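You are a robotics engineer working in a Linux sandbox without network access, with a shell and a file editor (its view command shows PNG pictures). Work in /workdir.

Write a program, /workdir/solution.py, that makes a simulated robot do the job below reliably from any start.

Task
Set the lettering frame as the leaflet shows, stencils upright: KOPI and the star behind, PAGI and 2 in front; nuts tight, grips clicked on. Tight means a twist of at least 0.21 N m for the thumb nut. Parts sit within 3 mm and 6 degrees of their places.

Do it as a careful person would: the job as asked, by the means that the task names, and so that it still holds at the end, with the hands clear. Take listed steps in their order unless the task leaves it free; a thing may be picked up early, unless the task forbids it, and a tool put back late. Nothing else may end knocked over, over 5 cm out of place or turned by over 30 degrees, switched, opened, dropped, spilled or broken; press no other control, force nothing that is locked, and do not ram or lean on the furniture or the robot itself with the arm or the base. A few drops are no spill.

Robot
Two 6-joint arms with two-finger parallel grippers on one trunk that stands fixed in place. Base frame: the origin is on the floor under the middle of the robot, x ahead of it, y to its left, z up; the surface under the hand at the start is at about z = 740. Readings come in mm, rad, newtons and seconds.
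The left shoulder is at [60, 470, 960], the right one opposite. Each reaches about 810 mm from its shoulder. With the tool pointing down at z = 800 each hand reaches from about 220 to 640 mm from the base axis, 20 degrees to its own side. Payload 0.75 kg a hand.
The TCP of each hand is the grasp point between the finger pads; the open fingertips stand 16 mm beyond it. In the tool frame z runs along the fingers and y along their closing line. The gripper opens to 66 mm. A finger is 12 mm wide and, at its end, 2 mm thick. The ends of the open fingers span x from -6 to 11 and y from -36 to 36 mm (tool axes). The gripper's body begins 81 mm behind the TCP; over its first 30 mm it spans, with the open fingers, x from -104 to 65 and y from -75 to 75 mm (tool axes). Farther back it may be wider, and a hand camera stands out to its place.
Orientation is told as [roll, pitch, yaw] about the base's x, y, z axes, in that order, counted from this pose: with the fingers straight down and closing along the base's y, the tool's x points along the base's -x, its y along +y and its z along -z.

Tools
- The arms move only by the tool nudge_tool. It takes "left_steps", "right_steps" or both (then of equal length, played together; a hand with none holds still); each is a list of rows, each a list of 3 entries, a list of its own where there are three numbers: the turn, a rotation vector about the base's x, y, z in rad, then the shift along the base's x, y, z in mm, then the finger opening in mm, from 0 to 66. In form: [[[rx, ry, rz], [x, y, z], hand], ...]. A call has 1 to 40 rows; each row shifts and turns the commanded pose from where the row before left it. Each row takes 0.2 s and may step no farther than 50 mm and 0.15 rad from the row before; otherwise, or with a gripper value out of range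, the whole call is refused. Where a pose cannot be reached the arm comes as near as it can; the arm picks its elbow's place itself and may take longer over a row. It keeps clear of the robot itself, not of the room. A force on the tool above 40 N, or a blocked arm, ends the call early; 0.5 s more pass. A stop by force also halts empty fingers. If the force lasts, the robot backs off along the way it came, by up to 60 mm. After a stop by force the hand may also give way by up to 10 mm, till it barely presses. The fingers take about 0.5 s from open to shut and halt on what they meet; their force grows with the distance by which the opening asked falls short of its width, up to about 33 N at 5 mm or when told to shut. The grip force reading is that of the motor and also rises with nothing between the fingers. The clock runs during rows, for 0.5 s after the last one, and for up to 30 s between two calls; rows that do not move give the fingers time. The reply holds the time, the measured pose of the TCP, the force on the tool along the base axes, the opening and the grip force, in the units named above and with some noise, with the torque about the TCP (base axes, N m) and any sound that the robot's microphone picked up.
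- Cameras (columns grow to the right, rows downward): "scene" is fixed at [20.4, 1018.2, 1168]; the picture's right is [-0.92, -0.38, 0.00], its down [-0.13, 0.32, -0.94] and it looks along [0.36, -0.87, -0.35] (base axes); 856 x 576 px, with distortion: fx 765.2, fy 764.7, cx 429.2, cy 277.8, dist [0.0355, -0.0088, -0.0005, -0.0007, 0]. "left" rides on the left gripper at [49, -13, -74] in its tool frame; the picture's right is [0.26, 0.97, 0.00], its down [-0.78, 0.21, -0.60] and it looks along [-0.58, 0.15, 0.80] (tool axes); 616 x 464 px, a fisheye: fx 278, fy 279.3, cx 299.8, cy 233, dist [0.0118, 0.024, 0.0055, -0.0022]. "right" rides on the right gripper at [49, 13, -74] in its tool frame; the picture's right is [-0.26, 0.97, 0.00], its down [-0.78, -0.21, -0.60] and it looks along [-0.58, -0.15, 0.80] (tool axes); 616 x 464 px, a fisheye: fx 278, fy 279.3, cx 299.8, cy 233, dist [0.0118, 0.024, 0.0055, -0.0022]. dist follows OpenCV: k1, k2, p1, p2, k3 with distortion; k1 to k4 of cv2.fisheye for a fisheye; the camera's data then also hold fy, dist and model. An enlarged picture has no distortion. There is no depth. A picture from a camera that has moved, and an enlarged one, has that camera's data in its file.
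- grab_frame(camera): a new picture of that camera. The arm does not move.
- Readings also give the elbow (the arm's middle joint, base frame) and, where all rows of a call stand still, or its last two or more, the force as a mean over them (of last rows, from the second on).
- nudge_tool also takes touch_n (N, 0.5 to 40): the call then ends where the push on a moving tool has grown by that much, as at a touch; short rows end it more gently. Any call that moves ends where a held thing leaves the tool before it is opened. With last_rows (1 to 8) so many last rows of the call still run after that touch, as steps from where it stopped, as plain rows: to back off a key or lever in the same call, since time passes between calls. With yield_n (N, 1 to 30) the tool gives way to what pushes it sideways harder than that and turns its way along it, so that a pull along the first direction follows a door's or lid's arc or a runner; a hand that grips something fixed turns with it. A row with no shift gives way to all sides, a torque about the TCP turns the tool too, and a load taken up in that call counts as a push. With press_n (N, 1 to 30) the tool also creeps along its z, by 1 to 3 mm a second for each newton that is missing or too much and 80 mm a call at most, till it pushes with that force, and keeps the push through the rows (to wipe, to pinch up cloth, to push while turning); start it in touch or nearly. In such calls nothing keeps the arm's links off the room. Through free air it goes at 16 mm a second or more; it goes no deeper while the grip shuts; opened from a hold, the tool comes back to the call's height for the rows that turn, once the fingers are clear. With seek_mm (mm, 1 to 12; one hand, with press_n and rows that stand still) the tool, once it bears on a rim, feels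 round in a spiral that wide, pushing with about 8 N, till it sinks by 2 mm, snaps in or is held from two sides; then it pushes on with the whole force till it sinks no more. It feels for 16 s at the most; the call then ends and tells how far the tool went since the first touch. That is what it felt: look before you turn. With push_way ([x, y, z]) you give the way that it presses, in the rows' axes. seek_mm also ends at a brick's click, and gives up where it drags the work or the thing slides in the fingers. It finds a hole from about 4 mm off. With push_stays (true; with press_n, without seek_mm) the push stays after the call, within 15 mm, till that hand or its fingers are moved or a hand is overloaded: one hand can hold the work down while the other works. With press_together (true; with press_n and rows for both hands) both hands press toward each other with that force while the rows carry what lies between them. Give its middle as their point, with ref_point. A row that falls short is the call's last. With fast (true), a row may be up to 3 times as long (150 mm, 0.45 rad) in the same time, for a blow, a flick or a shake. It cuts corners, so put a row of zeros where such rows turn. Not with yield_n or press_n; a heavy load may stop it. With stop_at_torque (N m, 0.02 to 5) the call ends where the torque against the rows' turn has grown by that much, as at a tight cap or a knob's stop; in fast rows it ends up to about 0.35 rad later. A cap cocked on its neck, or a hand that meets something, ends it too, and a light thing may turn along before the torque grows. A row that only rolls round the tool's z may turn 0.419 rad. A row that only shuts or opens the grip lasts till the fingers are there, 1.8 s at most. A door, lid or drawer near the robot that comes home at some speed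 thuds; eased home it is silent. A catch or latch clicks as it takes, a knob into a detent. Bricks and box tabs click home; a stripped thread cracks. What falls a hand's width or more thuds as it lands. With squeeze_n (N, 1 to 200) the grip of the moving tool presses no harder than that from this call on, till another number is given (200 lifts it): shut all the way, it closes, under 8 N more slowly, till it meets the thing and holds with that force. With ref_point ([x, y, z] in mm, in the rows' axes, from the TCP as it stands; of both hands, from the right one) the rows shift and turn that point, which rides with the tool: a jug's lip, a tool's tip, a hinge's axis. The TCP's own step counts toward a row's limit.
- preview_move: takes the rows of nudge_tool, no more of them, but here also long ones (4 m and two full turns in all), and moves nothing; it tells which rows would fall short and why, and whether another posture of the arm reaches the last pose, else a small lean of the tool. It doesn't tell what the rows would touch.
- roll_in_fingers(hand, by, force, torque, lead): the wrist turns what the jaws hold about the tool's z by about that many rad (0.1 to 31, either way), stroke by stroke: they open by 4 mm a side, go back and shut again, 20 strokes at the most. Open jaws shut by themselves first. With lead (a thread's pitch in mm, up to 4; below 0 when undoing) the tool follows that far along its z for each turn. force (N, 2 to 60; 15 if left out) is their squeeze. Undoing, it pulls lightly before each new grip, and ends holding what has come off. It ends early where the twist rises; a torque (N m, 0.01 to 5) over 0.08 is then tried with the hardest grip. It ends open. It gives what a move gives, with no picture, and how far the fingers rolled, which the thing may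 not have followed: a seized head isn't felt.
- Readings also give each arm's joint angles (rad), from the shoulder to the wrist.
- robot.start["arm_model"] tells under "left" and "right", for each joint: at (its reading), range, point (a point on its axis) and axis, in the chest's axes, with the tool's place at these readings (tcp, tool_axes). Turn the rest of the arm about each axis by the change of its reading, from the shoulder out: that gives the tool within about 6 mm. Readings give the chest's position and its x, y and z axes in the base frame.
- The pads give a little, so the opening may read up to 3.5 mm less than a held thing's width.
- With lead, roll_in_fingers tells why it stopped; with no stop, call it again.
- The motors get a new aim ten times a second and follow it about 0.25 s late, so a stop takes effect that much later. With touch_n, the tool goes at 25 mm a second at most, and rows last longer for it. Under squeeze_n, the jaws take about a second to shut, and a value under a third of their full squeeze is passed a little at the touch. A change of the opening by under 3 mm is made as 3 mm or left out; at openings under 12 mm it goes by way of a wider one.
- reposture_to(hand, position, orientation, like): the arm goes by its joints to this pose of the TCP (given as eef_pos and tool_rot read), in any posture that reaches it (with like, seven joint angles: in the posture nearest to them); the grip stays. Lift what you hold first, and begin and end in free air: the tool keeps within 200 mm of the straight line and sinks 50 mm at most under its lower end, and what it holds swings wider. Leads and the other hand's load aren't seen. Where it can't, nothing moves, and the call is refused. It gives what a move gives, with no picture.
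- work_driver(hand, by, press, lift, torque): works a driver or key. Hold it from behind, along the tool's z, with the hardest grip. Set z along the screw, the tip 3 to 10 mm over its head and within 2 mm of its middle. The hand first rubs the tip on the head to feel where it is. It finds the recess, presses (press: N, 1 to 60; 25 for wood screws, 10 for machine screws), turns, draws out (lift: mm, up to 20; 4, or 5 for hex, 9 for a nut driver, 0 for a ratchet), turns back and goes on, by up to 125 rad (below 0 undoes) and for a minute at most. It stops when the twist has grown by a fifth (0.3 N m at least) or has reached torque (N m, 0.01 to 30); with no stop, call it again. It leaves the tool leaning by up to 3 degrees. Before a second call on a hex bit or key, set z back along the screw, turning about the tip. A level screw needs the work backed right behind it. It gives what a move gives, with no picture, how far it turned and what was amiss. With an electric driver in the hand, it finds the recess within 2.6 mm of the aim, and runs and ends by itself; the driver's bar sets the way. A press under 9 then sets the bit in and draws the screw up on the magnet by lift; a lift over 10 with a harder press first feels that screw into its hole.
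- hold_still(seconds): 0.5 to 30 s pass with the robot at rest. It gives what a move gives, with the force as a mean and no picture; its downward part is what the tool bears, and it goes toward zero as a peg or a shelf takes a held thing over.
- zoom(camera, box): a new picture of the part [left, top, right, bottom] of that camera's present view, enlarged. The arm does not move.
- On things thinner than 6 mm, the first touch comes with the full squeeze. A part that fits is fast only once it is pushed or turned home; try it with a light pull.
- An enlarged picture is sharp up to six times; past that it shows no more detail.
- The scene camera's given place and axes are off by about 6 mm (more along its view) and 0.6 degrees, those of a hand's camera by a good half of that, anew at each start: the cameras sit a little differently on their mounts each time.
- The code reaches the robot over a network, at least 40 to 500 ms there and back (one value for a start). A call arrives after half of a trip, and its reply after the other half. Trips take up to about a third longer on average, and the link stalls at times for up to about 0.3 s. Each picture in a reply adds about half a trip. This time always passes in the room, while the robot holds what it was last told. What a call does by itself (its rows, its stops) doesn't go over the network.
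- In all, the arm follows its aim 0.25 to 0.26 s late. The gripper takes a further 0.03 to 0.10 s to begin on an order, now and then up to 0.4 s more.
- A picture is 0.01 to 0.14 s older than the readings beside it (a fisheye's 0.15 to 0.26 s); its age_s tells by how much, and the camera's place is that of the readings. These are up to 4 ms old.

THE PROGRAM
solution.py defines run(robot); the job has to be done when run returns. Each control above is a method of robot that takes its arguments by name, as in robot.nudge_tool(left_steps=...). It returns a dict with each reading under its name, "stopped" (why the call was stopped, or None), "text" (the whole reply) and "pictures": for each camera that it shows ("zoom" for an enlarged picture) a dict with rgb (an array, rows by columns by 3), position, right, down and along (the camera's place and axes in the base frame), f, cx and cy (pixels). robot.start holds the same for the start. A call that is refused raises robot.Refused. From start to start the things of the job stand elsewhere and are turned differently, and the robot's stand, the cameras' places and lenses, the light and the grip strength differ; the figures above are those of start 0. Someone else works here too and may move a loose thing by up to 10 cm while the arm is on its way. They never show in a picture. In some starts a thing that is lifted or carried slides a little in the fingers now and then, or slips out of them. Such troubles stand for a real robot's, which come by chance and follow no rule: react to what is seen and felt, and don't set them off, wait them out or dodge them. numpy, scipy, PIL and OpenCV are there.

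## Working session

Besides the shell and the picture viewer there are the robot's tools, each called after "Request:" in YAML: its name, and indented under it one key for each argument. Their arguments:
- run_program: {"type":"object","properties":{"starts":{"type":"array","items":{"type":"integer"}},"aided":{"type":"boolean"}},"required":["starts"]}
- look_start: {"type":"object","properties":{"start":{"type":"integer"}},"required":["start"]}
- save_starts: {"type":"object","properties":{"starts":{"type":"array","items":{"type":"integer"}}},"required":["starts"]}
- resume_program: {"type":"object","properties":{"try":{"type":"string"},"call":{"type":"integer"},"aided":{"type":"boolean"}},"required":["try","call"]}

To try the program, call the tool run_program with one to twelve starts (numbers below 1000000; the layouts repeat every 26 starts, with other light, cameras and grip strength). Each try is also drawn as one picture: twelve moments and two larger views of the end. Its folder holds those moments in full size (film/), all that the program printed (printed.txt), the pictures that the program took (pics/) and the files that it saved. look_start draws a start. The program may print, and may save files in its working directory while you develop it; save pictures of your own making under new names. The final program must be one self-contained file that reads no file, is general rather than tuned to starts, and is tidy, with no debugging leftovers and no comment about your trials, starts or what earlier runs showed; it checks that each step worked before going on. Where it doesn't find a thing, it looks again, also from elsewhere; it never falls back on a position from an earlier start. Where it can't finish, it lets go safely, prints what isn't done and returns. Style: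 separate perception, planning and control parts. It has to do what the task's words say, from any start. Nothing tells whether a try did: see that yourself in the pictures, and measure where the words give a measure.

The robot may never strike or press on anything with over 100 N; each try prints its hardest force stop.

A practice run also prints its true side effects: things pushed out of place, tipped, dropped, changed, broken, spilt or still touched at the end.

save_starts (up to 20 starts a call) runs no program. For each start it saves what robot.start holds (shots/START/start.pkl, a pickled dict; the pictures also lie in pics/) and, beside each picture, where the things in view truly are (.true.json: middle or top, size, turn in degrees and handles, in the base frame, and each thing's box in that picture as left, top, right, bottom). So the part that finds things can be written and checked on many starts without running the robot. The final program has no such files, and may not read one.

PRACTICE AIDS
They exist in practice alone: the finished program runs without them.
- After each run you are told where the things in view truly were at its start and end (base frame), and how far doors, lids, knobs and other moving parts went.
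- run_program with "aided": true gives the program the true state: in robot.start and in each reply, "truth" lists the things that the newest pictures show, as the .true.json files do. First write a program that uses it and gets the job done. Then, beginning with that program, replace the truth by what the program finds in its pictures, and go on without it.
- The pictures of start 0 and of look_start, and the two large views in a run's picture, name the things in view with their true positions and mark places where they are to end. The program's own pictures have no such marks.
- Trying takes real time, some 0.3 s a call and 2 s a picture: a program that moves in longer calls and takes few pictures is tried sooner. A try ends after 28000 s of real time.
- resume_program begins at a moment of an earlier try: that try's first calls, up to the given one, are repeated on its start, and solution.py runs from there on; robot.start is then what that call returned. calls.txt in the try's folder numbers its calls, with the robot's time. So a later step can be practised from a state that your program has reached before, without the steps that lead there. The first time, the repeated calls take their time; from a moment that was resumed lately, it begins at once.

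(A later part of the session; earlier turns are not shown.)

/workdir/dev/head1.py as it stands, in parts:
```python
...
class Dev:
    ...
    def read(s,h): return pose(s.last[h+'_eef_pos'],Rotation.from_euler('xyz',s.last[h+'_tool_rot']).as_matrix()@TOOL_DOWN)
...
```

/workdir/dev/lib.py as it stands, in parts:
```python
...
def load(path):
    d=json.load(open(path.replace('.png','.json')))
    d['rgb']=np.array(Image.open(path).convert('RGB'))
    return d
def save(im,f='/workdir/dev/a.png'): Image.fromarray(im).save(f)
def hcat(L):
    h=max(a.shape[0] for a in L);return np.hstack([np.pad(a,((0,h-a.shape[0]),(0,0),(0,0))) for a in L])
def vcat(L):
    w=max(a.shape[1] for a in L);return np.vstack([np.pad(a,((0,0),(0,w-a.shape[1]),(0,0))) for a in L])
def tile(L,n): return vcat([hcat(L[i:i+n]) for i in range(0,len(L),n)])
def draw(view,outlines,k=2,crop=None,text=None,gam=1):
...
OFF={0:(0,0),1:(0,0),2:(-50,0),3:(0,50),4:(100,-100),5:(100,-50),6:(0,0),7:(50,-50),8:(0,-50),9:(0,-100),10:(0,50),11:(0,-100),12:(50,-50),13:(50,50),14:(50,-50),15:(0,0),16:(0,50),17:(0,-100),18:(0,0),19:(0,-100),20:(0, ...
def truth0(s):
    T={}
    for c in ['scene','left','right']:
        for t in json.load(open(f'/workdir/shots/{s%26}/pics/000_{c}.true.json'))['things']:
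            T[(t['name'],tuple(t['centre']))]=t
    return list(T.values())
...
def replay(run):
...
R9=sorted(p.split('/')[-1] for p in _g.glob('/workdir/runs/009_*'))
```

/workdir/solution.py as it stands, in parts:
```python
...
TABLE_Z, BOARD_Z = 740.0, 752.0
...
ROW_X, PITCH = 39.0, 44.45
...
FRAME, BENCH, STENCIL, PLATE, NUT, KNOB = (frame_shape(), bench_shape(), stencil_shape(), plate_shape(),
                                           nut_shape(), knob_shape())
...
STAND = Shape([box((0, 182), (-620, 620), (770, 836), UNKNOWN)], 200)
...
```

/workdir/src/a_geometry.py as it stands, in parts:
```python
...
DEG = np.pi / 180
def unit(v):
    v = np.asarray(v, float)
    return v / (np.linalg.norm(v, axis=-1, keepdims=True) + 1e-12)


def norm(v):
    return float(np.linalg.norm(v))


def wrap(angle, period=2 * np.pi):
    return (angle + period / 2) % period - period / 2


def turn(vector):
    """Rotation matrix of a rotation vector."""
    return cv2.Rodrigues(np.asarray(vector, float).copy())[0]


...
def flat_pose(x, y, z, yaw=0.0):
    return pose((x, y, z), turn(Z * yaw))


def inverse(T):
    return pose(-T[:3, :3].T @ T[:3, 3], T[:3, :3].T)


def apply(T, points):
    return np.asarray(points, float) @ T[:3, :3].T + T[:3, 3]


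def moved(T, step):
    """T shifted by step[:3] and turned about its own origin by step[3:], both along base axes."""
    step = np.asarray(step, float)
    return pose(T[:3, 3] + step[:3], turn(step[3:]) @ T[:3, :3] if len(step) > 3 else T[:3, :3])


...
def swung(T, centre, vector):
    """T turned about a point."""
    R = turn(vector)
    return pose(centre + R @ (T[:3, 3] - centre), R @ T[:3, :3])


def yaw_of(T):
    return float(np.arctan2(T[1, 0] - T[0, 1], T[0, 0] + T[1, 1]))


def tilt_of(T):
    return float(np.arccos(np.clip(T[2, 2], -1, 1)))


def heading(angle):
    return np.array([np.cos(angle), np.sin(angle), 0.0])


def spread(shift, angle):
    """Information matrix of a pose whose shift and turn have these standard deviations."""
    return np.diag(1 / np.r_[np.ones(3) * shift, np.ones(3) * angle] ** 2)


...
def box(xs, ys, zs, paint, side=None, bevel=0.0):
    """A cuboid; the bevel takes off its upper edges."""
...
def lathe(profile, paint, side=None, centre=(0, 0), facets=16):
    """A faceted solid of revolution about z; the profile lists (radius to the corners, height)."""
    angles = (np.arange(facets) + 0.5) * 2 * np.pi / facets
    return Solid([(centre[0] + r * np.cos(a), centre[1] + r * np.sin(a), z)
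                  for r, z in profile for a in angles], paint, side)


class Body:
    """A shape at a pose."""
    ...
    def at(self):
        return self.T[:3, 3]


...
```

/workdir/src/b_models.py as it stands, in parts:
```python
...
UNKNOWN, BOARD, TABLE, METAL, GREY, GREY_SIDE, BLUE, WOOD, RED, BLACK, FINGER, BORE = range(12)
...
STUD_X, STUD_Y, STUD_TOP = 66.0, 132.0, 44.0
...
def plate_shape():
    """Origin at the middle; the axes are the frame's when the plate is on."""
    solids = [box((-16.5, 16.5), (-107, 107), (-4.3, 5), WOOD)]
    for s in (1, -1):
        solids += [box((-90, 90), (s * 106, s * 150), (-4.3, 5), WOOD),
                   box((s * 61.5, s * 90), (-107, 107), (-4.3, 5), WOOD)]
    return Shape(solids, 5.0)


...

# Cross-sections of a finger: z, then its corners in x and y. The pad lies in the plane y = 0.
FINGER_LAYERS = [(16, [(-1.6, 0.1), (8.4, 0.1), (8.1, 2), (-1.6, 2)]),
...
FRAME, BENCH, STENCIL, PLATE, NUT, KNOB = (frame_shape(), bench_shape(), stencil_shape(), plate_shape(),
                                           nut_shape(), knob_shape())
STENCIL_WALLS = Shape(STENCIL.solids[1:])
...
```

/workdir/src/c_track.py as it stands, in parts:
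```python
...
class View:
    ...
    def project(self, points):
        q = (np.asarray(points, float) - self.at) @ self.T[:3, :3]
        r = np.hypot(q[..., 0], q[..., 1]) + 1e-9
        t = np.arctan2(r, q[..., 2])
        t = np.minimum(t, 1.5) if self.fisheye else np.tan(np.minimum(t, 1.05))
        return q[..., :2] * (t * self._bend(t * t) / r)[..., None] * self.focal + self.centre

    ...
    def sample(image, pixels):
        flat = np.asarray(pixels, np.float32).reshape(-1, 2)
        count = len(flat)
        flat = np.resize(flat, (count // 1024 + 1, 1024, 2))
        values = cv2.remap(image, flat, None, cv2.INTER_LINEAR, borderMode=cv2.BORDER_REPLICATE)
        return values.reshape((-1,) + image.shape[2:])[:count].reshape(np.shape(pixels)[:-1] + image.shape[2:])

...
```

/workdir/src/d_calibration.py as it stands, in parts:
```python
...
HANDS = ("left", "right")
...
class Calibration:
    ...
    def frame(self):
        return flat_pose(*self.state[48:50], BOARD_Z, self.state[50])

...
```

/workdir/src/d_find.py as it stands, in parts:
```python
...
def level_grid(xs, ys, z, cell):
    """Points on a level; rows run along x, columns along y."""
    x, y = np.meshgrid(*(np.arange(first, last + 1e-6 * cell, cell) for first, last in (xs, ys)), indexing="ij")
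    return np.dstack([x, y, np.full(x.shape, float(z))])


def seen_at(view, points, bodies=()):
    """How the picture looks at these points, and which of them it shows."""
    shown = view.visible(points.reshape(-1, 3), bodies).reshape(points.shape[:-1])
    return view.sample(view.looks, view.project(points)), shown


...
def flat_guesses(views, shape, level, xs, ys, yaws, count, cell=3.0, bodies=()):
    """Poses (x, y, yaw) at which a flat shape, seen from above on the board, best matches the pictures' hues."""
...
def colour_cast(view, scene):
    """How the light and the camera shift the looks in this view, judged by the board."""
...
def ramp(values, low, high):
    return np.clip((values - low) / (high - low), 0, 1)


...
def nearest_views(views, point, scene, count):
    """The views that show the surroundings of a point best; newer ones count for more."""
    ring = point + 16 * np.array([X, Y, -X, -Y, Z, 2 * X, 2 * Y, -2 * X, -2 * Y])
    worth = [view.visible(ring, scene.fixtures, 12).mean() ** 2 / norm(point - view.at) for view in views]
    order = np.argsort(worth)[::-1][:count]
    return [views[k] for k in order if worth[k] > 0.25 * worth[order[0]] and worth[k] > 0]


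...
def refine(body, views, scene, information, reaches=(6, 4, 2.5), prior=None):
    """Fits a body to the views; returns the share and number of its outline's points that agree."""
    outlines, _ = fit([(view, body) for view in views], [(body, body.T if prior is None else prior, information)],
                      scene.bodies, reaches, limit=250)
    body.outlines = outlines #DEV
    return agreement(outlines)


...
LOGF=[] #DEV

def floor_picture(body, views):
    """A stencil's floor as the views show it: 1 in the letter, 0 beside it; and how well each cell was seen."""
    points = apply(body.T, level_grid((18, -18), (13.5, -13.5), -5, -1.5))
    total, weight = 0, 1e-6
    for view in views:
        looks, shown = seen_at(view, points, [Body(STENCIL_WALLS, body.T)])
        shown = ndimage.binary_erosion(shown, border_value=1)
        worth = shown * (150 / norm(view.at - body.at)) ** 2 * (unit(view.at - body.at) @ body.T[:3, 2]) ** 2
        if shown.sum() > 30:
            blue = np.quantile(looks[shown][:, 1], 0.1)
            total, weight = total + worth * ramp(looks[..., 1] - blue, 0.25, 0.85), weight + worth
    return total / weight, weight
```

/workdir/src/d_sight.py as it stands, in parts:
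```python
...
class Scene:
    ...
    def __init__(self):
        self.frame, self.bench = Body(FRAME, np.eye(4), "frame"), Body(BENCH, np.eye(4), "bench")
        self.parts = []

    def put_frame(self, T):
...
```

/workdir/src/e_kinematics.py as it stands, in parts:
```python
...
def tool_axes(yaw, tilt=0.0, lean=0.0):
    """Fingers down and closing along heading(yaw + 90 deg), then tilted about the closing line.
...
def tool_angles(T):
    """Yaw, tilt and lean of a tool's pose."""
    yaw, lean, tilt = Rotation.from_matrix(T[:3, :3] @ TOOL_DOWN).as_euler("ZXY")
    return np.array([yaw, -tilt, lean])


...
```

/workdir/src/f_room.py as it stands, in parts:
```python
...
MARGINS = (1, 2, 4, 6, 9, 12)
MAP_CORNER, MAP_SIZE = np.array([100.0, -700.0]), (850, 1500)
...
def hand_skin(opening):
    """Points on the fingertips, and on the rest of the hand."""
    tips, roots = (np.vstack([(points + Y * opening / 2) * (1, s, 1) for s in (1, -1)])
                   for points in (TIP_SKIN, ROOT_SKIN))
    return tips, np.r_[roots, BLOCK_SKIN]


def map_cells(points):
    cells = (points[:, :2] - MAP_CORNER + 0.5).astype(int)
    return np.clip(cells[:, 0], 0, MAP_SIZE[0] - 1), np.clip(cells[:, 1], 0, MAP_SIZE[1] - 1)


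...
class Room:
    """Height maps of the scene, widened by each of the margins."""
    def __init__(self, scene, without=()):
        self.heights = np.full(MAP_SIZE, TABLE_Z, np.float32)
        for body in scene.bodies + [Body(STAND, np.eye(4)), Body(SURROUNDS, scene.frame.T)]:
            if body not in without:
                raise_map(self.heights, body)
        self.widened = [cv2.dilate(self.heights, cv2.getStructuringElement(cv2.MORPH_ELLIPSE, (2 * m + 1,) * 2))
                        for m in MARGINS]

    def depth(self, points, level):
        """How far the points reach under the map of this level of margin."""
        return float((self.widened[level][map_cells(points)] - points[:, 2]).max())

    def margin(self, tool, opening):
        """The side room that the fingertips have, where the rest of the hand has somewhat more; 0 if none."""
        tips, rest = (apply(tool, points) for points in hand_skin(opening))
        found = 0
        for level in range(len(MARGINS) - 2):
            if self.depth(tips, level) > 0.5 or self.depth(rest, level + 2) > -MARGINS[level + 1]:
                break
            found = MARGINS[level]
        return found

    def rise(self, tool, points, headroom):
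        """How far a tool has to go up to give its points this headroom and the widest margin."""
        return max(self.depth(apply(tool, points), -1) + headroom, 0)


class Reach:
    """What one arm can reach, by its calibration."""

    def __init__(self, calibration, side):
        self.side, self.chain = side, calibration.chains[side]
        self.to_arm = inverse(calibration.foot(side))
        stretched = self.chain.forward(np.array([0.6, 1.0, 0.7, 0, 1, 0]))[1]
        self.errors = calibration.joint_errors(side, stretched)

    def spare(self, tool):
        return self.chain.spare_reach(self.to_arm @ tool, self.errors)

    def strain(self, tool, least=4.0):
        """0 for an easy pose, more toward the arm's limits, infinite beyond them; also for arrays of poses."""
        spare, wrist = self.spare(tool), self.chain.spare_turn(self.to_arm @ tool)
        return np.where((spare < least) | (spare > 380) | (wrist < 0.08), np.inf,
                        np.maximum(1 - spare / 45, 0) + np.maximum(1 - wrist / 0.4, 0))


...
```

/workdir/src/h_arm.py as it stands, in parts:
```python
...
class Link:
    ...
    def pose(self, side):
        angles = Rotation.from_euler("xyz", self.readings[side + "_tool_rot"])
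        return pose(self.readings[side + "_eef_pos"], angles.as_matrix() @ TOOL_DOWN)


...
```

```bash
cd /workdir && python3 - <<'E'
s=open('src/f_room.py').read()
s=s.replace('''    cells = (points[:, :2] - MAP_CORNER + 0.5).astype(int)
    return np.clip(cells[:, 0], 0, MAP_SIZE[0] - 1), np.clip(cells[:, 1], 0, MAP_SIZE[1] - 1)''','''    cells = (points[..., :2] - MAP_CORNER + 0.5).astype(np.int32)
    return np.clip(cells[..., 0], 0, MAP_SIZE[0] - 1), np.clip(cells[..., 1], 0, MAP_SIZE[1] - 1)''')
a=s.index("    def depth(self, points, level):");b=s.index("class Reach:")
s=s[:a]+'''    def depth(self, points, level):
        """How far the points (or each set of them) reach under the map of this level of margin."""
        return (self.widened[level][map_cells(points)] - points[..., 2]).max(-1)

    def margins(self, tools, opening):
        """For each tool: its fingertips' side room (0 if none; the hand needs more), and the room under them."""
        tips, rest = (np.float32(points) @ np.float32(tools[:, :3, :3]).swapaxes(1, 2) + np.float32(tools[:, None, :3, 3])
                      for points in hand_skin(opening))
        side, free = np.zeros(len(tools)), np.arange(len(tools))
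        for level in range(len(MARGINS) - 2):
            free = free[self.depth(tips[free], level) < 0.5]
            free = free[self.depth(rest[free], level + 2) < -MARGINS[level + 1]]
            side[free] = MARGINS[level]
        return side, -self.depth(tips, 0)

    def rise(self, tool, points, headroom):
        """How far a tool has to go up to give its points this headroom and the widest margin."""
        return max(self.depth(apply(tool, points), -1) + headroom, 0)

    def free_spots(self, radius, count):
        """So many spots on the board, spread out, that have this much room around them."""
        room = cv2.distanceTransform((np.abs(self.heights - BOARD_Z) < 1).astype(np.uint8), cv2.DIST_L2, 5)
        spots = []
        while len(spots) < count and room.max() > radius:
            row, column = np.unravel_index(np.minimum(room, radius + 25).argmax(), room.shape)
            spots.append(np.r_[MAP_CORNER + (row, column), BOARD_Z, room[row, column] - radius])
            cv2.circle(room, (int(column), int(row)), 45, 0, -1)
        return np.array(spots).reshape(-1, 4)


'''+s[b:]
s=s.replace("for body in scene.bodies + [Body(STAND","for body in scene.bodies + scene.kept_free + [Body(STAND")
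open('src/f_room.py','w').write(s)
s=open('src/d_sight.py').read()
s=s.replace("        self.parts = []\n","        self.parts, self.kept_free = [], []\n")
open('src/d_sight.py','w').write(s)
E
cat > src/g_plan.py <<'E'


# =====================================================================================
# Planning: grips and transfers
# =====================================================================================

PAD = np.array([3.4, 0, 11.0])       # the point of the pads that a grip is centred on
PAD_CELLS = np.array([(x, 0, z) for x in np.arange(-0.6, 8, 2) for z in np.arange(1, 16, 2)])
FINGER_ROOM = 8.0                    # the opening beyond a part's width that a plan makes sure of
HOP_COST = 3.0


class Handling:
    """The ways to hold one kind of part, and the ways to put it down for a new grip."""

    def __init__(self, faces, spins, rests, widest_tilt=180, lever_cost=0.01):
        """Each face: the tool's yaw, the width, the face's half length and span of z, and where to hold it."""
        rows = []
        for yaw, width, half, (low, high), alongs, heights in faces:
            for tilt, along, z in itertools.product(np.arange(-widest_tilt, widest_tilt, 7.5) * DEG, alongs, heights):
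                axes, direction = tool_axes(yaw * DEG, tilt), heading(yaw * DEG)
                grip = pose(direction * along + Z * z - axes @ PAD, axes)
                pad = apply(grip, PAD_CELLS)
                area = 4 * np.sum((np.abs(pad @ direction) < half) & (pad[:, 2] > low) & (pad[:, 2] < high))
                if area > 35:
                    rows.append((grip, width, max(90 - area, 0) / 40 + lever_cost * abs(along)))
        self.grips, self.widths, self.costs = (np.array(column) for column in zip(*rows))
        self.spins = np.array([flat_pose(0, 0, 0, 2 * np.pi * k / spins) for k in range(spins)])
        self.rests = [(turn(Z * 2 * np.pi * k / count) @ rotation, cost)
                      for rotation, count, cost in rests for k in range(count)]


HANDLING = {
    STENCIL: Handling([(yaw, 40, 26, (-6, 8), (0, 10, -10, 19, -19), (-4.5, 0, 3.5, 6)) for yaw in (0, 180)]
                      + [(yaw, 52, 20, (-6, 8), (0, 12, -12), (-4.5, 0, 3.5, 6)) for yaw in (90, 270)], 1,
                      [(np.eye(3), 16, 0), (turn(X * 90 * DEG), 8, 1), (turn(X * -90 * DEG), 8, 1)]),
    PLATE: Handling([(yaw, 33, 100, (-5, 5), (0, 20, -20, 40, -40), (1.5,)) for yaw in (90, 270)], 2, [], 53, 0.03),
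    NUT: Handling([(0, 27.5, 5.7, (-2.6, 8), (0,), (2.7,))], 8,
                  [(np.eye(3), 3, 0), (turn(Y * 90 * DEG), 12, 1)]
                  + [(turn(Y * tip * DEG), 12, tip / 40) for tip in (10, 20)]),
    KNOB: Handling([(0, 27.5, 6, (3, 16), (0,), (9,))], 24,
                   [(np.eye(3), 1, 0), (turn(Y * 83 * DEG), 12, 1), (turn(Y * np.pi), 1, 1)])}


class Hop:
    """One pick and place: the arm, the grip and the tool's two poses; last if it ends at the goal."""

    def __init__(self, side, grip, width, pick, place, last, cost):
        self.side, self.grip, self.width, self.pick, self.place = side, grip, width, pick, place
        self.last, self.cost = last, cost


class Planner:
    """Finds how a part gets to a goal: in one grip, or by way of the board with a new grip or the other arm."""

    def __init__(self, part, room, reaches):
        self.part, self.room, self.reaches, self.handling = part, room, reaches, HANDLING[part.shape]

    def tools(self, T):
        """The tool's poses, by spin and grip, on a part at this pose."""
        if self.part.shape is KNOB and abs(T[2, 2]) < 0.95:
            T = T @ flat_pose(0, 0, 0, np.arctan2(T[2, 1], T[2, 0]))
        return (T @ self.handling.spins)[:, None] @ self.handling.grips

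    @staticmethod
    def posture_costs(tools):
        """Upright tools are best; a camera that is tipped down sees less."""
        tilt, lean = np.arccos(np.clip(-tools[..., 2, 2], -1, 1)), np.abs(np.arcsin(tools[..., 2, 1]))
        cost = (0.9 + 0.4 * (tools[..., 2, 0] < 0)) * (tilt / (45 * DEG)) ** 2 + 1.5 * (lean / (20 * DEG)) ** 2
        return np.where((tilt > 56 * DEG) | (lean > 24 * DEG), np.inf, cost)

    def room_costs(self, tools, widths):
        costs = np.zeros(len(tools))
        for width in np.unique(widths):
            side, under = self.room.margins(tools[widths == width], width + FINGER_ROOM)
            costs[widths == width] = (np.where(side > 0, np.interp(side, (1, 2, 4, 6), (1.5, 0.8, 0.25, 0)), np.inf)
                                      + 0.1 * np.maximum(4 - under, 0))
        return costs

    def costs(self, T, turns=(0,), rough=False):
        """What each tool on a part at this pose costs, by arm, spin and grip.

        The hand must also be able to turn the part about the vertical by each of the turns.
        A rough cost takes no account of what stands nearby.
        """
        tools = self.tools(T)
        posture = self.posture_costs(tools)
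        spin, grip = np.nonzero(np.isfinite(posture))
        worst = np.zeros((len(self.reaches), len(grip)))
        for angle in turns:
            turned = swung(np.eye(4), T[:3, 3], Z * angle) @ tools[spin, grip]
            cost = np.array([reach.strain(turned) for reach in self.reaches])
            if not rough:
                open_to = np.isfinite(cost + worst).any(0)
                cost[:, open_to] += self.room_costs(turned[open_to], self.handling.widths[grip[open_to]])
            worst = np.maximum(worst, cost)
        costs = np.full((len(self.reaches),) + posture.shape, np.inf)
        costs[:, spin, grip] = worst + posture[spin, grip]
        return costs

    def stops(self, goal):
        """Poses on the board at which the part may be put down, with their costs."""
        shape, found = self.part.shape, []
        for x, y, z, spare in self.room.free_spots(shape.radius + 6, 60):
            way = norm((x, y) - self.part.at[:2]) + norm((x, y) - goal[:2, 3])
            found.append((way / 700 + max(25 - spare, 0) / 40, x, y, z))
        upright = self.part.T[2, 2] > (0.5 if shape is STENCIL else -0.4)
        rests = [(R, cost) for R, cost in self.handling.rests if not (upright and shape is STENCIL and cost)]
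        return [(pose((x, y, z - (shape.corners @ R[2]).min()), R), cost + extra)
                for cost, x, y, z in sorted(found)[:22] for R, extra in rests]

    def plan(self, goals, turns=(0,), shun=()):
        """The first hop toward the cheapest of the goals, which are pairs of pose and cost; None if there is none.

        Grips like those of the hops to shun cost more.
        """
        handling = self.handling
        picks = self.costs(self.part.T)
        for hop in shun:
            alike = np.abs(self.tools(self.part.T)[..., :3, :3] - hop.pick[:3, :3]).max((-1, -2)) < 0.25
            picks[HANDS.index(hop.side)] += 1.5 * alike
        start = picks.min(1) + handling.costs + HOP_COST
        places = [T for T, _ in goals]
        tables = [self.costs(T, turns) + cost for T, cost in goals]
        ends = np.array([table.min(1) for table in tables])
        checked = set(range(len(goals)))
        if (start + ends).min() > HOP_COST + 2.5:
            stops = self.stops(goals[0][0])
            places += [T for T, _ in stops]
            ends = np.concatenate([ends] + [self.costs(T, rough=True).min(1)[None] + cost / 2 for T, cost in stops])
        while True:
            # What is left to pay once the part lies at each place; nothing at a goal.
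            left = np.where(np.arange(len(places)) < len(goals), 0, np.inf)
            for _ in range(3):
                onward = (ends + left[:, None, None]).min(0) + handling.costs + HOP_COST
                left[len(goals):] = (ends[len(goals):] + onward).min((1, 2), initial=np.inf)
            path, held = [], start
            while not path or path[-1][0] >= len(goals):
                total = held + ends + left[:, None, None]
                if not np.isfinite(total.min()) or len(path) > 4:
                    return None
                path.append((*np.unravel_index(total.argmin(), total.shape), total.min()))
                held = ends[path[-1][0]] + handling.costs + HOP_COST
            unchecked = {step[0] for step in path} - checked
            if not unchecked:
                break
            for index in unchecked:
                ends[index] = self.costs(places[index]).min(1) + stops[index - len(goals)][1] / 2
            checked |= unchecked
        index, arm, grip, cost = path[0]
        table = tables[index] if index < len(goals) else self.costs(places[index])
        return Hop(HANDS[arm], handling.grips[grip], handling.widths[grip],
                   self.tools(self.part.T)[picks[arm, :, grip].argmin(), grip],
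                   self.tools(places[index])[table[arm, :, grip].argmin(), grip], index < len(goals), cost)
E
cat >> dev/lib.py <<'E'
def fullscene(run):
    cal,sc,si,V=replay(run)
    for n,T in pickle.load(open(f'dev/parts_{run}.pkl','rb')): sc.parts.append(Body({'stencil':STENCIL,'nut':NUT,'grip':KNOB}[n],T,n))
    return cal,sc,si,V
def angs(T): return (tool_angles(T)/DEG).round().astype(int)
E
cat > dev/t10.py <<'E'
exec(open('/workdir/dev/lib.py').read())
run=R9[int(sys.argv[1])];cal,sc,si,V=fullscene(run);print(run,{k is STENCIL:len(h.grips) for k,h in HANDLING.items()})
RS=[Reach(cal,h) for h in HANDS]
st=[p for p in sc.parts if p.shape is STENCIL]
def go(p,goals,turns=(0,)):
    for n in range(4):
        t=time.time();room=Room(sc,[p]);t1=time.time();h=Planner(p,room,RS).plan(goals,turns)
        if h is None: print('  none');return
        print('  ',p.name,h.side,h.width,'pick',h.pick[:3,3].round(),angs(h.pick),'place',h.place[:3,3].round(),angs(h.place),h.last,round(h.cost,1),'t',round(t1-t,1),round(time.time()-t1,1))
        p.T=h.place@inverse(h.grip)
        if h.last: return
        if tilt_of(p.T)<.5: p.T=flat_pose(*p.at[:2],752+(20 if p.shape is KNOB else 8),yaw_of(p.T))
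for i,(x,k) in enumerate([(39,k) for k in (-1,-2,0,1,2)]+[(-39,-1)]):
    p=st[i];G=sc.frame.T@pose((x,k*PITCH,14));print(x,k)
    go(p,[(moved(G,Z*d),c) for d,c in ((2,0),(5,.5),(8,1.3))]);p.T=G
sc.parts=[p for p in sc.parts if p.shape is not STENCIL or p in st[:6] or p in st[10:]]
for p,(x,y) in zip([p for p in sc.parts if p.shape is NUT],[(66,-132),(66,132),(-66,132),(-66,-132)]):
    print('nut tilt',round(tilt_of(p.T)/DEG));go(p,[(sc.frame.T@flat_pose(x,y,48,a*DEG),0) for a in (0,15,30)],(0,-.4,-.8))
for p,y in zip([p for p in sc.parts if p.shape is KNOB],(172,-172)):
    print('knob tilt',round(tilt_of(p.T)/DEG));go(p,[(sc.frame.T@flat_pose(0,y,31),0)])
E
python3 dev/t10.py 2; python3 dev/t10.py 1
```

```text
009_start36 {True: 3072, False: 48}
39 -1
   stencil left 52 pick [ 433. -107.  773.] [ 89 -37  -1] place [547. 169. 781.] [ 89 -38   0] True 5.9 t 0.1 0.8
39 -2
   stencil left 52 pick [517. -28. 776.] [-91  45   1] place [546. 133. 784.] [-91  45   0] True 7.0 t 0.1 0.6
39 0
   stencil left 52 pick [351. -27. 774.] [89 -7  0] place [548. 221. 782.] [89 -7  0] True 3.5 t 0.1 0.2
39 1
   stencil right 52 pick [ 515. -193.  775.] [-91  -1   1] place [360. -16. 774.] [90  0  0] False 7.5 t 0.1 0.8
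   stencil left 52 pick [360. -14. 774.] [90 -7  0] place [548. 253. 782.] [89 -7  0] True 3.4 t 0.1 0.2
39 2
   stencil right 40 pick [ 608. -207.  773.] [-111  -15    0] place [335. -19. 773.] [180 -15   0] False 8.4 t 0.1 0.8
   stencil left 52 pick [360. -14. 774.] [90 -7  0] place [549. 298. 782.] [89 -7  0] True 3.4 t 0.1 0.2
-39 -1
   stencil left 52 pick [350. -96. 772.] [ 89 -22  -1] place [469. 180. 780.] [ 89 -22   0] True 4.3 t 0.1 0.3
nut tilt 88
   nut left 27.5 pick [291.  66. 766.] [ 2 21 -4] place [366. 196. 770.] [-150  -48    0] False 9.4 t 0.1 0.6
   nut left 27.5 pick [375. 202. 774.] [-150   22    0] place [572.  72. 814.] [-16  22   0] True 4.1 t 0.1 0.0
nut tilt 95
   nut left 27.5 pick [293. 303. 765.] [ -7 -10 -14] place [361. 319. 775.] [-120  -15    0] False 10.5 t 0.1 0.5
   nut left 27.5 pick [367. 329. 776.] [-120   45    0] place [573. 326. 808.] [-106  -45    0] True 5.2 t 0.1 0.1
nut tilt 4
   nut left 27.5 pick [368. 264. 774.] [84 -4 -1] place [448. 337. 814.] [-1  0  0] True 3.0 t 0.1 0.1
nut tilt 91
   nut left 27.5 pick [293. 228. 766.] [42 23  0] place [359. 334. 770.] [-150  -48    0] False 10.4 t 0.1 1.3
   nut left 27.5 pick [364. 337. 774.] [-150    0    0] place [444.  73. 814.] [-1  0  0] True 3.0 t 0.1 0.1
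knob tilt 82
   grip left 27.5 pick [366.  52. 779.] [-27  29   0] place [516. 386. 796.] [ 59 -52   0] True 5.3 t 0.1 0.0
knob tilt 81
   grip left 27.5 pick [319. 410. 773.] [ 92 -43   0] place [502.  34. 803.] [-16  37   0] True 4.8 t 0.1 0.0
009_start30 {True: 3072, False: 48}
39 -1
  none
39 -2
  none
39 0
  none
39 1
  none
39 2
  none
-39 -1
   stencil right 52 pick [ 448. -273.  772.] [-90 -24  -1] place [459.   0. 772.] [-113  -22    0] False 9.6 t 0.1 0.9
   stencil left 40 pick [437.  18. 771.] [157 -30   0] place [538.  12. 779.] [180 -30   0] True 5.3 t 0.1 0.1
nut tilt 2
  none
nut tilt 25
   nut left 27.5 pick [395. 156. 765.] [-179    5   -1] place [669. 187. 814.] [ 0 30  0] True 4.9 t 0.1 0.0
nut tilt 2
   nut left 27.5 pick [464. 245. 774.] [-78  -2   0] place [539. 191. 814.] [90  0  0] True 3.0 t 0.1 0.1
nut tilt 3
   nut right 27.5 pick [439. -57. 775.] [107  19   0] place [537. -77. 814.] [60 22  0] True 3.6 t 0.1 0.1
knob tilt 112
   grip right 27.5 pick [ 392. -130.  768.] [18  7  0] place [461. -49. 775.] [-90 -22   0] False 9.8 t 0.1 0.3
   grip left 27.5 pick [461. -37. 776.] [-90  46   0] place [603. 237. 799.] [105 -38   0] True 5.0 t 0.1 0.0
knob tilt 82
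   grip left 27.5 pick [440. 203. 777.] [-151   30    0] place [451.  -6. 785.] [180 -52   0] False 9.2 t 0.1 0.3
   grip right 27.5 pick [454.  -6. 789.] [180 -30   0] place [ 599. -124.  800.] [-120  -30    0] True 3.8 t 0.1 0.0/workdir/src/g_plan.py:68: RuntimeWarning: invalid value encountered in arcsin
  tilt, lean = np.arccos(np.clip(-tools[..., 2, 2], -1, 1)), np.abs(np.arcsin(tools[..., 2, 1]))
```

```bash
cd /workdir && python3 - <<'E'
s=open('src/g_plan.py').read()
s=s.replace("tilt, lean = np.arccos(np.clip(-tools[..., 2, 2], -1, 1)), np.abs(np.arcsin(tools[..., 2, 1]))","tilt, lean = np.arccos(np.clip(-tools[..., 2, 2], -1, 1)), np.arcsin(np.minimum(np.abs(tools[..., 2, 1]), 1))")
open('src/g_plan.py','w').write(s)
s=open('src/b_models.py').read()
s=s.replace('''                   box((s * 61.5, s * 90), (-107, 107), (-4.3, 5), WOOD)]
''','''                   box((s * 61.5, s * 90), (-107, 107), (-4.3, 5), WOOD)]
        solids += [lathe([(5.2, 4), (5.2, 5.1)], BORE, centre=(t * STUD_X, s * STUD_Y), facets=8) for t in (1, -1)]
''')
s=s.replace('''# Cross-sections of a finger''','''SIGNS = "KOPI*AG2R7"
# The stencils' floors from above, in cells of 3 mm, in the order of SIGNS.
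SIGN_PICTURES = """
.++...++. ......... ......... ...+++... ......... ......... ......... ....+.... ......... .++++++++
###+.###. .+#####+. #######+. ...###... ......... ..#####.. .+####+.. .+#####+. +######+. .########
########. +#######+ ########+ ...###... ....#.... .+#####+. +#######. +#######+ +#######. .########
#######+. +###.###+ ####+#### ...###... ...+#+... .+#####+. +###.###+ ####+#### +###.+##+ ....####+
#######.. ####.#### ####.#### ...###... ...###... .#######. ###+.+#+. ####.#### +##+.+##. ....####.
#######.. ####.#### ######### ...###... ######### .###+###. ###+.+++. ++++.###+ +#######. ...####+.
#######.. ####.#### ########+ ...###... +#######+ .###+###. ###++###+ ....####. +######+. ..+####..
#######.. ####.#### ######+.. ...###... .+#####+. .###.###. ###+.###+ ...####.. +###.###. ..####+..
#######+. ####.#### ####..... ...###... ..#####.. .#######. ###+.+##+ .+####... +##+.###. .+####...
########. +###.###+ ####..... ...###... .+##+##+. +#######+ ####.#### .####+... +##+.###. .####+...
####+###. +#######+ ####..... ...###... .+#...#+. +###+###+ +######## ######### +##+.###. .####....
####.###+ .+#####+. ####..... ...###... ......... +##+.+##+ .+####+## ######### +##+.+#+. .####....
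+++...++. ......... .++...... ...+++... ......... .+.....+. ......... ++++++++. ......... .#+++....
"""
GLYPHS = {sign: np.array([[".+#".index(mark) / 2 for mark in line.split()[k]]
                          for line in SIGN_PICTURES.strip().splitlines()]) for k, sign in enumerate(SIGNS)}

# Cross-sections of a finger''')
open('src/b_models.py','w').write(s)
s=open('src/d_find.py').read()
a=s.index("def floor_picture")
s=s[:a]+'''def find_plate(views, scene):
    """The clamp plate, if the views show it lying flat."""
    corners = apply(scene.frame.T, BENCH.solids[0].corners)
    xs, ys = np.c_[corners.min(0) - 60, corners.max(0) + 60][:2]
    for x, y, yaw in flat_guesses(views, PLATE, BOARD_Z + 16, xs, ys, np.arange(0, 180, 5) * DEG, 3):
        plate = Body(PLATE, flat_pose(x, y, BOARD_Z + 13, yaw), "plate")
        share, count = refine(plate, nearest_views(views, plate.at, scene, 4), scene, spread((8, 8, 4), 3 * DEG),
                              (8, 6, 4, 2.5))
        LOGF.append((PLATE,share,count,plate)) #DEV
        if share > 0.55 and count > 100:
            return plate
    return None


def floor_picture(body, views, scene):
    """A stencil's floor as the views show it: 1 in the sign, 0 beside it; and how well each cell was seen."""
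    points = apply(body.T, level_grid((18, -18), (13.5, -13.5), -5, -1.5))
    total, weight = 0, np.full(points.shape[:2], 1e-6)
    for view in views:
        looks, shown = seen_at(view, points, [Body(STENCIL_WALLS, body.T)])
        worth = ndimage.binary_erosion(shown, border_value=1) * (150 / norm(view.at - body.at)) ** 2
        worth *= (unit(view.at - body.at) @ body.T[:3, 2]) ** 2
        total, weight = total + worth * ramp(looks[..., 1] - colour_cast(view, scene)[1], -0.6, 0), weight + worth
    picture = cv2.GaussianBlur(total, (3, 3), 0.6) / cv2.GaussianBlur(weight, (3, 3), 0.6)
    return picture[::2, 1::2], np.minimum(weight[::2, 1::2] / 0.1, 1)


def sign_misfits(body, views, scene):
    """For each sign: how badly it fits a stencil, and the turn of the stencil's axes for which it fits best."""
    picture, weight = floor_picture(body, views, scene)
    misfits = {}
    for sign, glyph in GLYPHS.items():
        ways = [(float((weight * (picture - seen) ** 2).sum()), flat_pose(0, 0, 0, angle))
                for angle, seen in ((0, glyph), (np.pi, glyph[::-1, ::-1]))]
        misfits[sign] = min(ways, key=lambda way: way[0])
    return misfits, weight.mean()
'''
open('src/d_find.py','w').write(s)
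E
cat > dev/t11.py <<'E'
exec(open('/workdir/dev/lib.py').read())
for run in R9:
    cal,sc,si,V=fullscene(run);s=int(run.split('start')[1]);ox,oy=OFF[s%26]
    F=flat_pose(501+ox,160+oy,752)@inverse(sc.frame.T);t=time.time();LOGF.clear()
    p=find_plate(V,sc);print(run,round(time.time()-t,1),[(round(l[1],2),l[2]) for l in LOGF],p and ((F@p.T)[:3,3]-(471+ox,485+oy,765),round(yaw_of(F@p.T)/DEG,2),round(tilt_of(p.T)/DEG,2)))
    o=[]
    for b in sc.parts:
        if b.shape is STENCIL:
            m,w=sign_misfits(b,nearest_views(V,b.at,sc,4),sc);r=sorted(m,key=lambda k:m[k][0]);o.append(f'{r[0]}{m[r[0]][0]:.0f}/{m[r[1]][0]:.0f}({w:.1f})')
    print('  ',' '.join(sorted(o)))
    if p and run==R9[2]: save(tile([draw(o.view,[o],1) for o in p.outlines],3))
E
python3 dev/t11.py
```

```text
009_start28 0.9 [(0.11, 58), (0.65, 305)] (array([-12.75,  -0.4 ,   0.68]), 89.89, 0.14)
   *2/27(0.9) 22/21(1.0) 71/22(0.9) A1/9(0.9) G4/4(1.0) I1/28(1.0) I1/29(1.0) K2/13(1.0) O2/4(0.9) O9/10(1.0) P2/19(0.9) P3/20(1.0)
009_start30 1.0 [(0.36, 192), (0.87, 582)] (array([0.04, 0.12, 0.3 ]), 89.92, 0.12)
   *2/20(0.6) 22/19(1.0) 72/22(0.9) A2/8(0.9) I1/29(1.0) I1/29(1.0) K2/13(1.0) O2/4(0.9) O3/5(0.8) O9/11(1.0) P1/19(1.0) P2/17(0.8)
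009_start36 0.9 [(0.69, 315)] (array([-13.09,   0.34,  -0.35]), 89.97, 0.04)
   *2/19(0.7) 21/20(1.0) 71/21(0.9) A3/6(0.8) I1/29(1.0) I1/29(1.0) K2/14(1.0) O2/5(0.9) O4/6(0.8) O9/11(0.9) P1/19(1.0) P3/17(0.8)
009_start39 1.0 [(0.44, 153), (0.16, 58), (0.47, 153)] None
   *1/19(0.7) 22/20(1.0) 73/23(0.9) A3/9(0.9) I1/29(1.0) I3/26(0.9) K4/20(1.0) O2/4(0.8) O6/9(0.8) P1/19(1.0) P5/13(0.7) R10/11(1.0)
009_start45 0.9 [(0.79, 393)] (array([-0.09,  0.24, -0.1 ]), 90.06, 0.26)
   *2/28(0.9) 22/20(1.0) 72/19(0.9) A2/8(0.9) I1/29(1.0) I1/29(1.0) K1/13(1.0) O2/5(0.9) O5/5(1.0) P1/19(1.0) P2/20(1.0) R6/9(0.9)
009_start46 0.8 [(0.88, 414)] (array([ 0.3 ,  0.55, -1.07]), 89.91, 0.19)
   *2/23(0.8) 21/21(1.0) 71/21(0.9) A3/8(0.7) I1/29(1.0) I1/29(1.0) K2/13(1.0) O2/5(0.9) O4/5(0.8) O9/10(0.9) P1/19(1.0) P3/13(0.7)
009_start47 0.8 [(0.69, 319)] (array([-12.9 ,  -0.14,   0.55]), 89.92, 0.14)
   *1/24(0.8) 21/20(1.0) 71/21(0.9) A4/9(0.9) I1/29(1.0) I1/29(1.0) K1/14(1.0) O3/6(0.9) O4/7(0.8) O9/10(0.8) P1/20(1.0) P8/12(0.6)
009_start50 0.8 [(0.76, 354)] (array([-2.64,  0.06,  0.1 ]), 89.99, 0.85)
   *1/24(0.7) 22/20(1.0) 72/21(0.9) A2/8(0.8) I1/28(1.0) I1/29(1.0) K2/13(1.0) O3/6(0.8) O3/6(0.9) O9/11(0.9) P2/16(0.8) P2/19(1.0)
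```

```bash
cd /workdir && cat > dev/t12.py <<'E'
exec(open('/workdir/dev/lib.py').read())
def floor_picture(body, views):
    points = apply(body.T, level_grid((18, -18), (13.5, -13.5), -5, -1.5))
    total, weight = 0, np.full(points.shape[:2], 1e-6)
    for view in views:
        shown = ndimage.binary_erosion(seen_at(view, points, [Body(STENCIL_WALLS, body.T)])[1], border_value=1)
        if shown.sum() > 60:
            red = view.sample(view.colour, view.project(points))[..., 0]
            worth = shown * (150 / norm(view.at - body.at)) ** 4 * (unit(view.at - body.at) @ body.T[:3, 2]) ** 2
            total, weight = total + worth * red / np.quantile(red[shown], 0.92), weight + worth
    return total / weight, weight
DB={}
for run in R9:
    cal,sc,si,V=fullscene(run);s=int(run.split('start')[1]);ox,oy=OFF[s%26]
    F=flat_pose(501+ox,160+oy,752)@inverse(sc.frame.T)
    tr=[x for x in truth0(s) if 'stencil' in x['name']]
    for b in sc.parts:
        if b.shape is not STENCIL: continue
        G=F@b.T;x=min(tr,key=lambda x:norm(G[:3,3]-x['centre']));name=x['name'] if norm(G[:3,3]-x['centre'])<6 else 'R' if G[1,3]-oy>-150 else '7'
        if len(name)>1 and abs(wrap(yaw_of(G)-(x['yaw']+90)*DEG))>1.5 or len(name)==1 and abs(yaw_of(G))>1.5: b.T=b.T@flat_pose(0,0,0,np.pi)
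        name={'star stencil':'*','number two stencil':'2'}.get(name,name[7:8].upper() or name)
        DB.setdefault(name,[]).append(floor_picture(b,nearest_views(V,b.at,sc,4)))
def nc(a,g,w):
    w=np.minimum(w,np.quantile(w,.3)+1e-3);x=a-np.average(a,weights=w);y=g-np.average(g,weights=w);return (w*x*y).sum()/np.sqrt((w*x*x).sum()*(w*y*y).sum())
G={};rows=[]
for n in SIGNS:
    L=DB[n];g=cv2.resize(GLYPHS[n],(19,25))
    if n in 'R7': L=DB[n]=[max(((a,w),(a[::-1,::-1],w[::-1,::-1])),key=lambda e:nc(e[0],g,e[1])) for a,w in L]
    W=sum(w for a,w in L);m=sum(a*w for a,w in L)/W
    if n in 'O*AI': m=(m*W+(m*W)[:,::-1])/(W+W[:,::-1])
    if n in 'OI': m=(m+m[::-1])/2
    G[n]=np.clip(np.round((m-.25)/.7*2),0,2)/2
    rows.append(hcat([cv2.resize(np.dstack([(np.clip(a,0,1)*255).astype(np.uint8)]*3),None,fx=4,fy=4,interpolation=0) for a in [G[n],m]+[a for a,w in L[:8]]]))
for n in SIGNS:
    o=[]
    for a,w in DB[n]:
        sc={k:max(nc(a,np.roll(g,d,(0,1)),w) for g in (G[k],G[k][::-1,::-1]) for d in itertools.product((-1,0,1),repeat=2)) for k in SIGNS};own=sc.pop(n);k=max(sc,key=sc.get);o.append(f'{own:.2f}/{k}{sc[k]:.2f}')
    print(n,' '.join(o[:10]))
save(hcat([vcat(rows[:5]),vcat(rows[5:])]));pickle.dump(G,open('dev/glyphs.pkl','wb'))
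E
python3 dev/t12.py
```

```text
K 0.96/R0.78 0.96/R0.81 0.91/R0.74 0.93/R0.77 0.96/R0.79 0.96/R0.80 0.95/R0.81 0.95/R0.78
O 0.92/G0.87 0.88/G0.87 0.90/G0.87 0.88/G0.85 0.90/G0.87 0.89/G0.87 0.90/G0.86 0.87/G0.88
P 0.95/R0.79 0.96/R0.79 0.96/R0.80 0.95/R0.75 0.96/R0.80 0.95/R0.73 0.96/R0.78 0.87/R0.63 0.96/R0.80 0.96/R0.79
I 0.97/70.60 0.97/70.62 0.96/70.60 0.96/70.58 0.96/70.62 0.96/70.60 0.96/70.63 0.90/70.55 0.96/70.60 0.95/70.58
* 0.97/K0.61 0.93/K0.60 0.93/K0.67 0.93/70.68 0.96/K0.61 0.94/K0.60 0.95/K0.61 0.97/K0.62
A 0.95/R0.77 0.93/R0.77 0.94/R0.77 0.93/R0.78 0.94/K0.78 0.90/K0.74 0.94/R0.78 0.95/R0.73
G 0.95/R0.82 0.94/R0.82 0.94/R0.83 0.93/R0.84 0.95/R0.83 0.94/R0.82 0.94/R0.83 0.95/R0.81
2 0.96/70.67 0.96/70.66 0.96/70.67 0.95/P0.68 0.96/70.68 0.96/70.67 0.96/70.68 0.97/70.67
R 0.95/G0.82 0.95/G0.83 0.93/G0.80 0.94/P0.83 0.95/G0.83 0.94/G0.79 0.93/G0.79 0.95/G0.81
7 0.96/20.71 0.97/20.72 0.97/20.73 0.95/20.67 0.96/20.69 0.97/20.72 0.96/20.72 0.97/20.72
```

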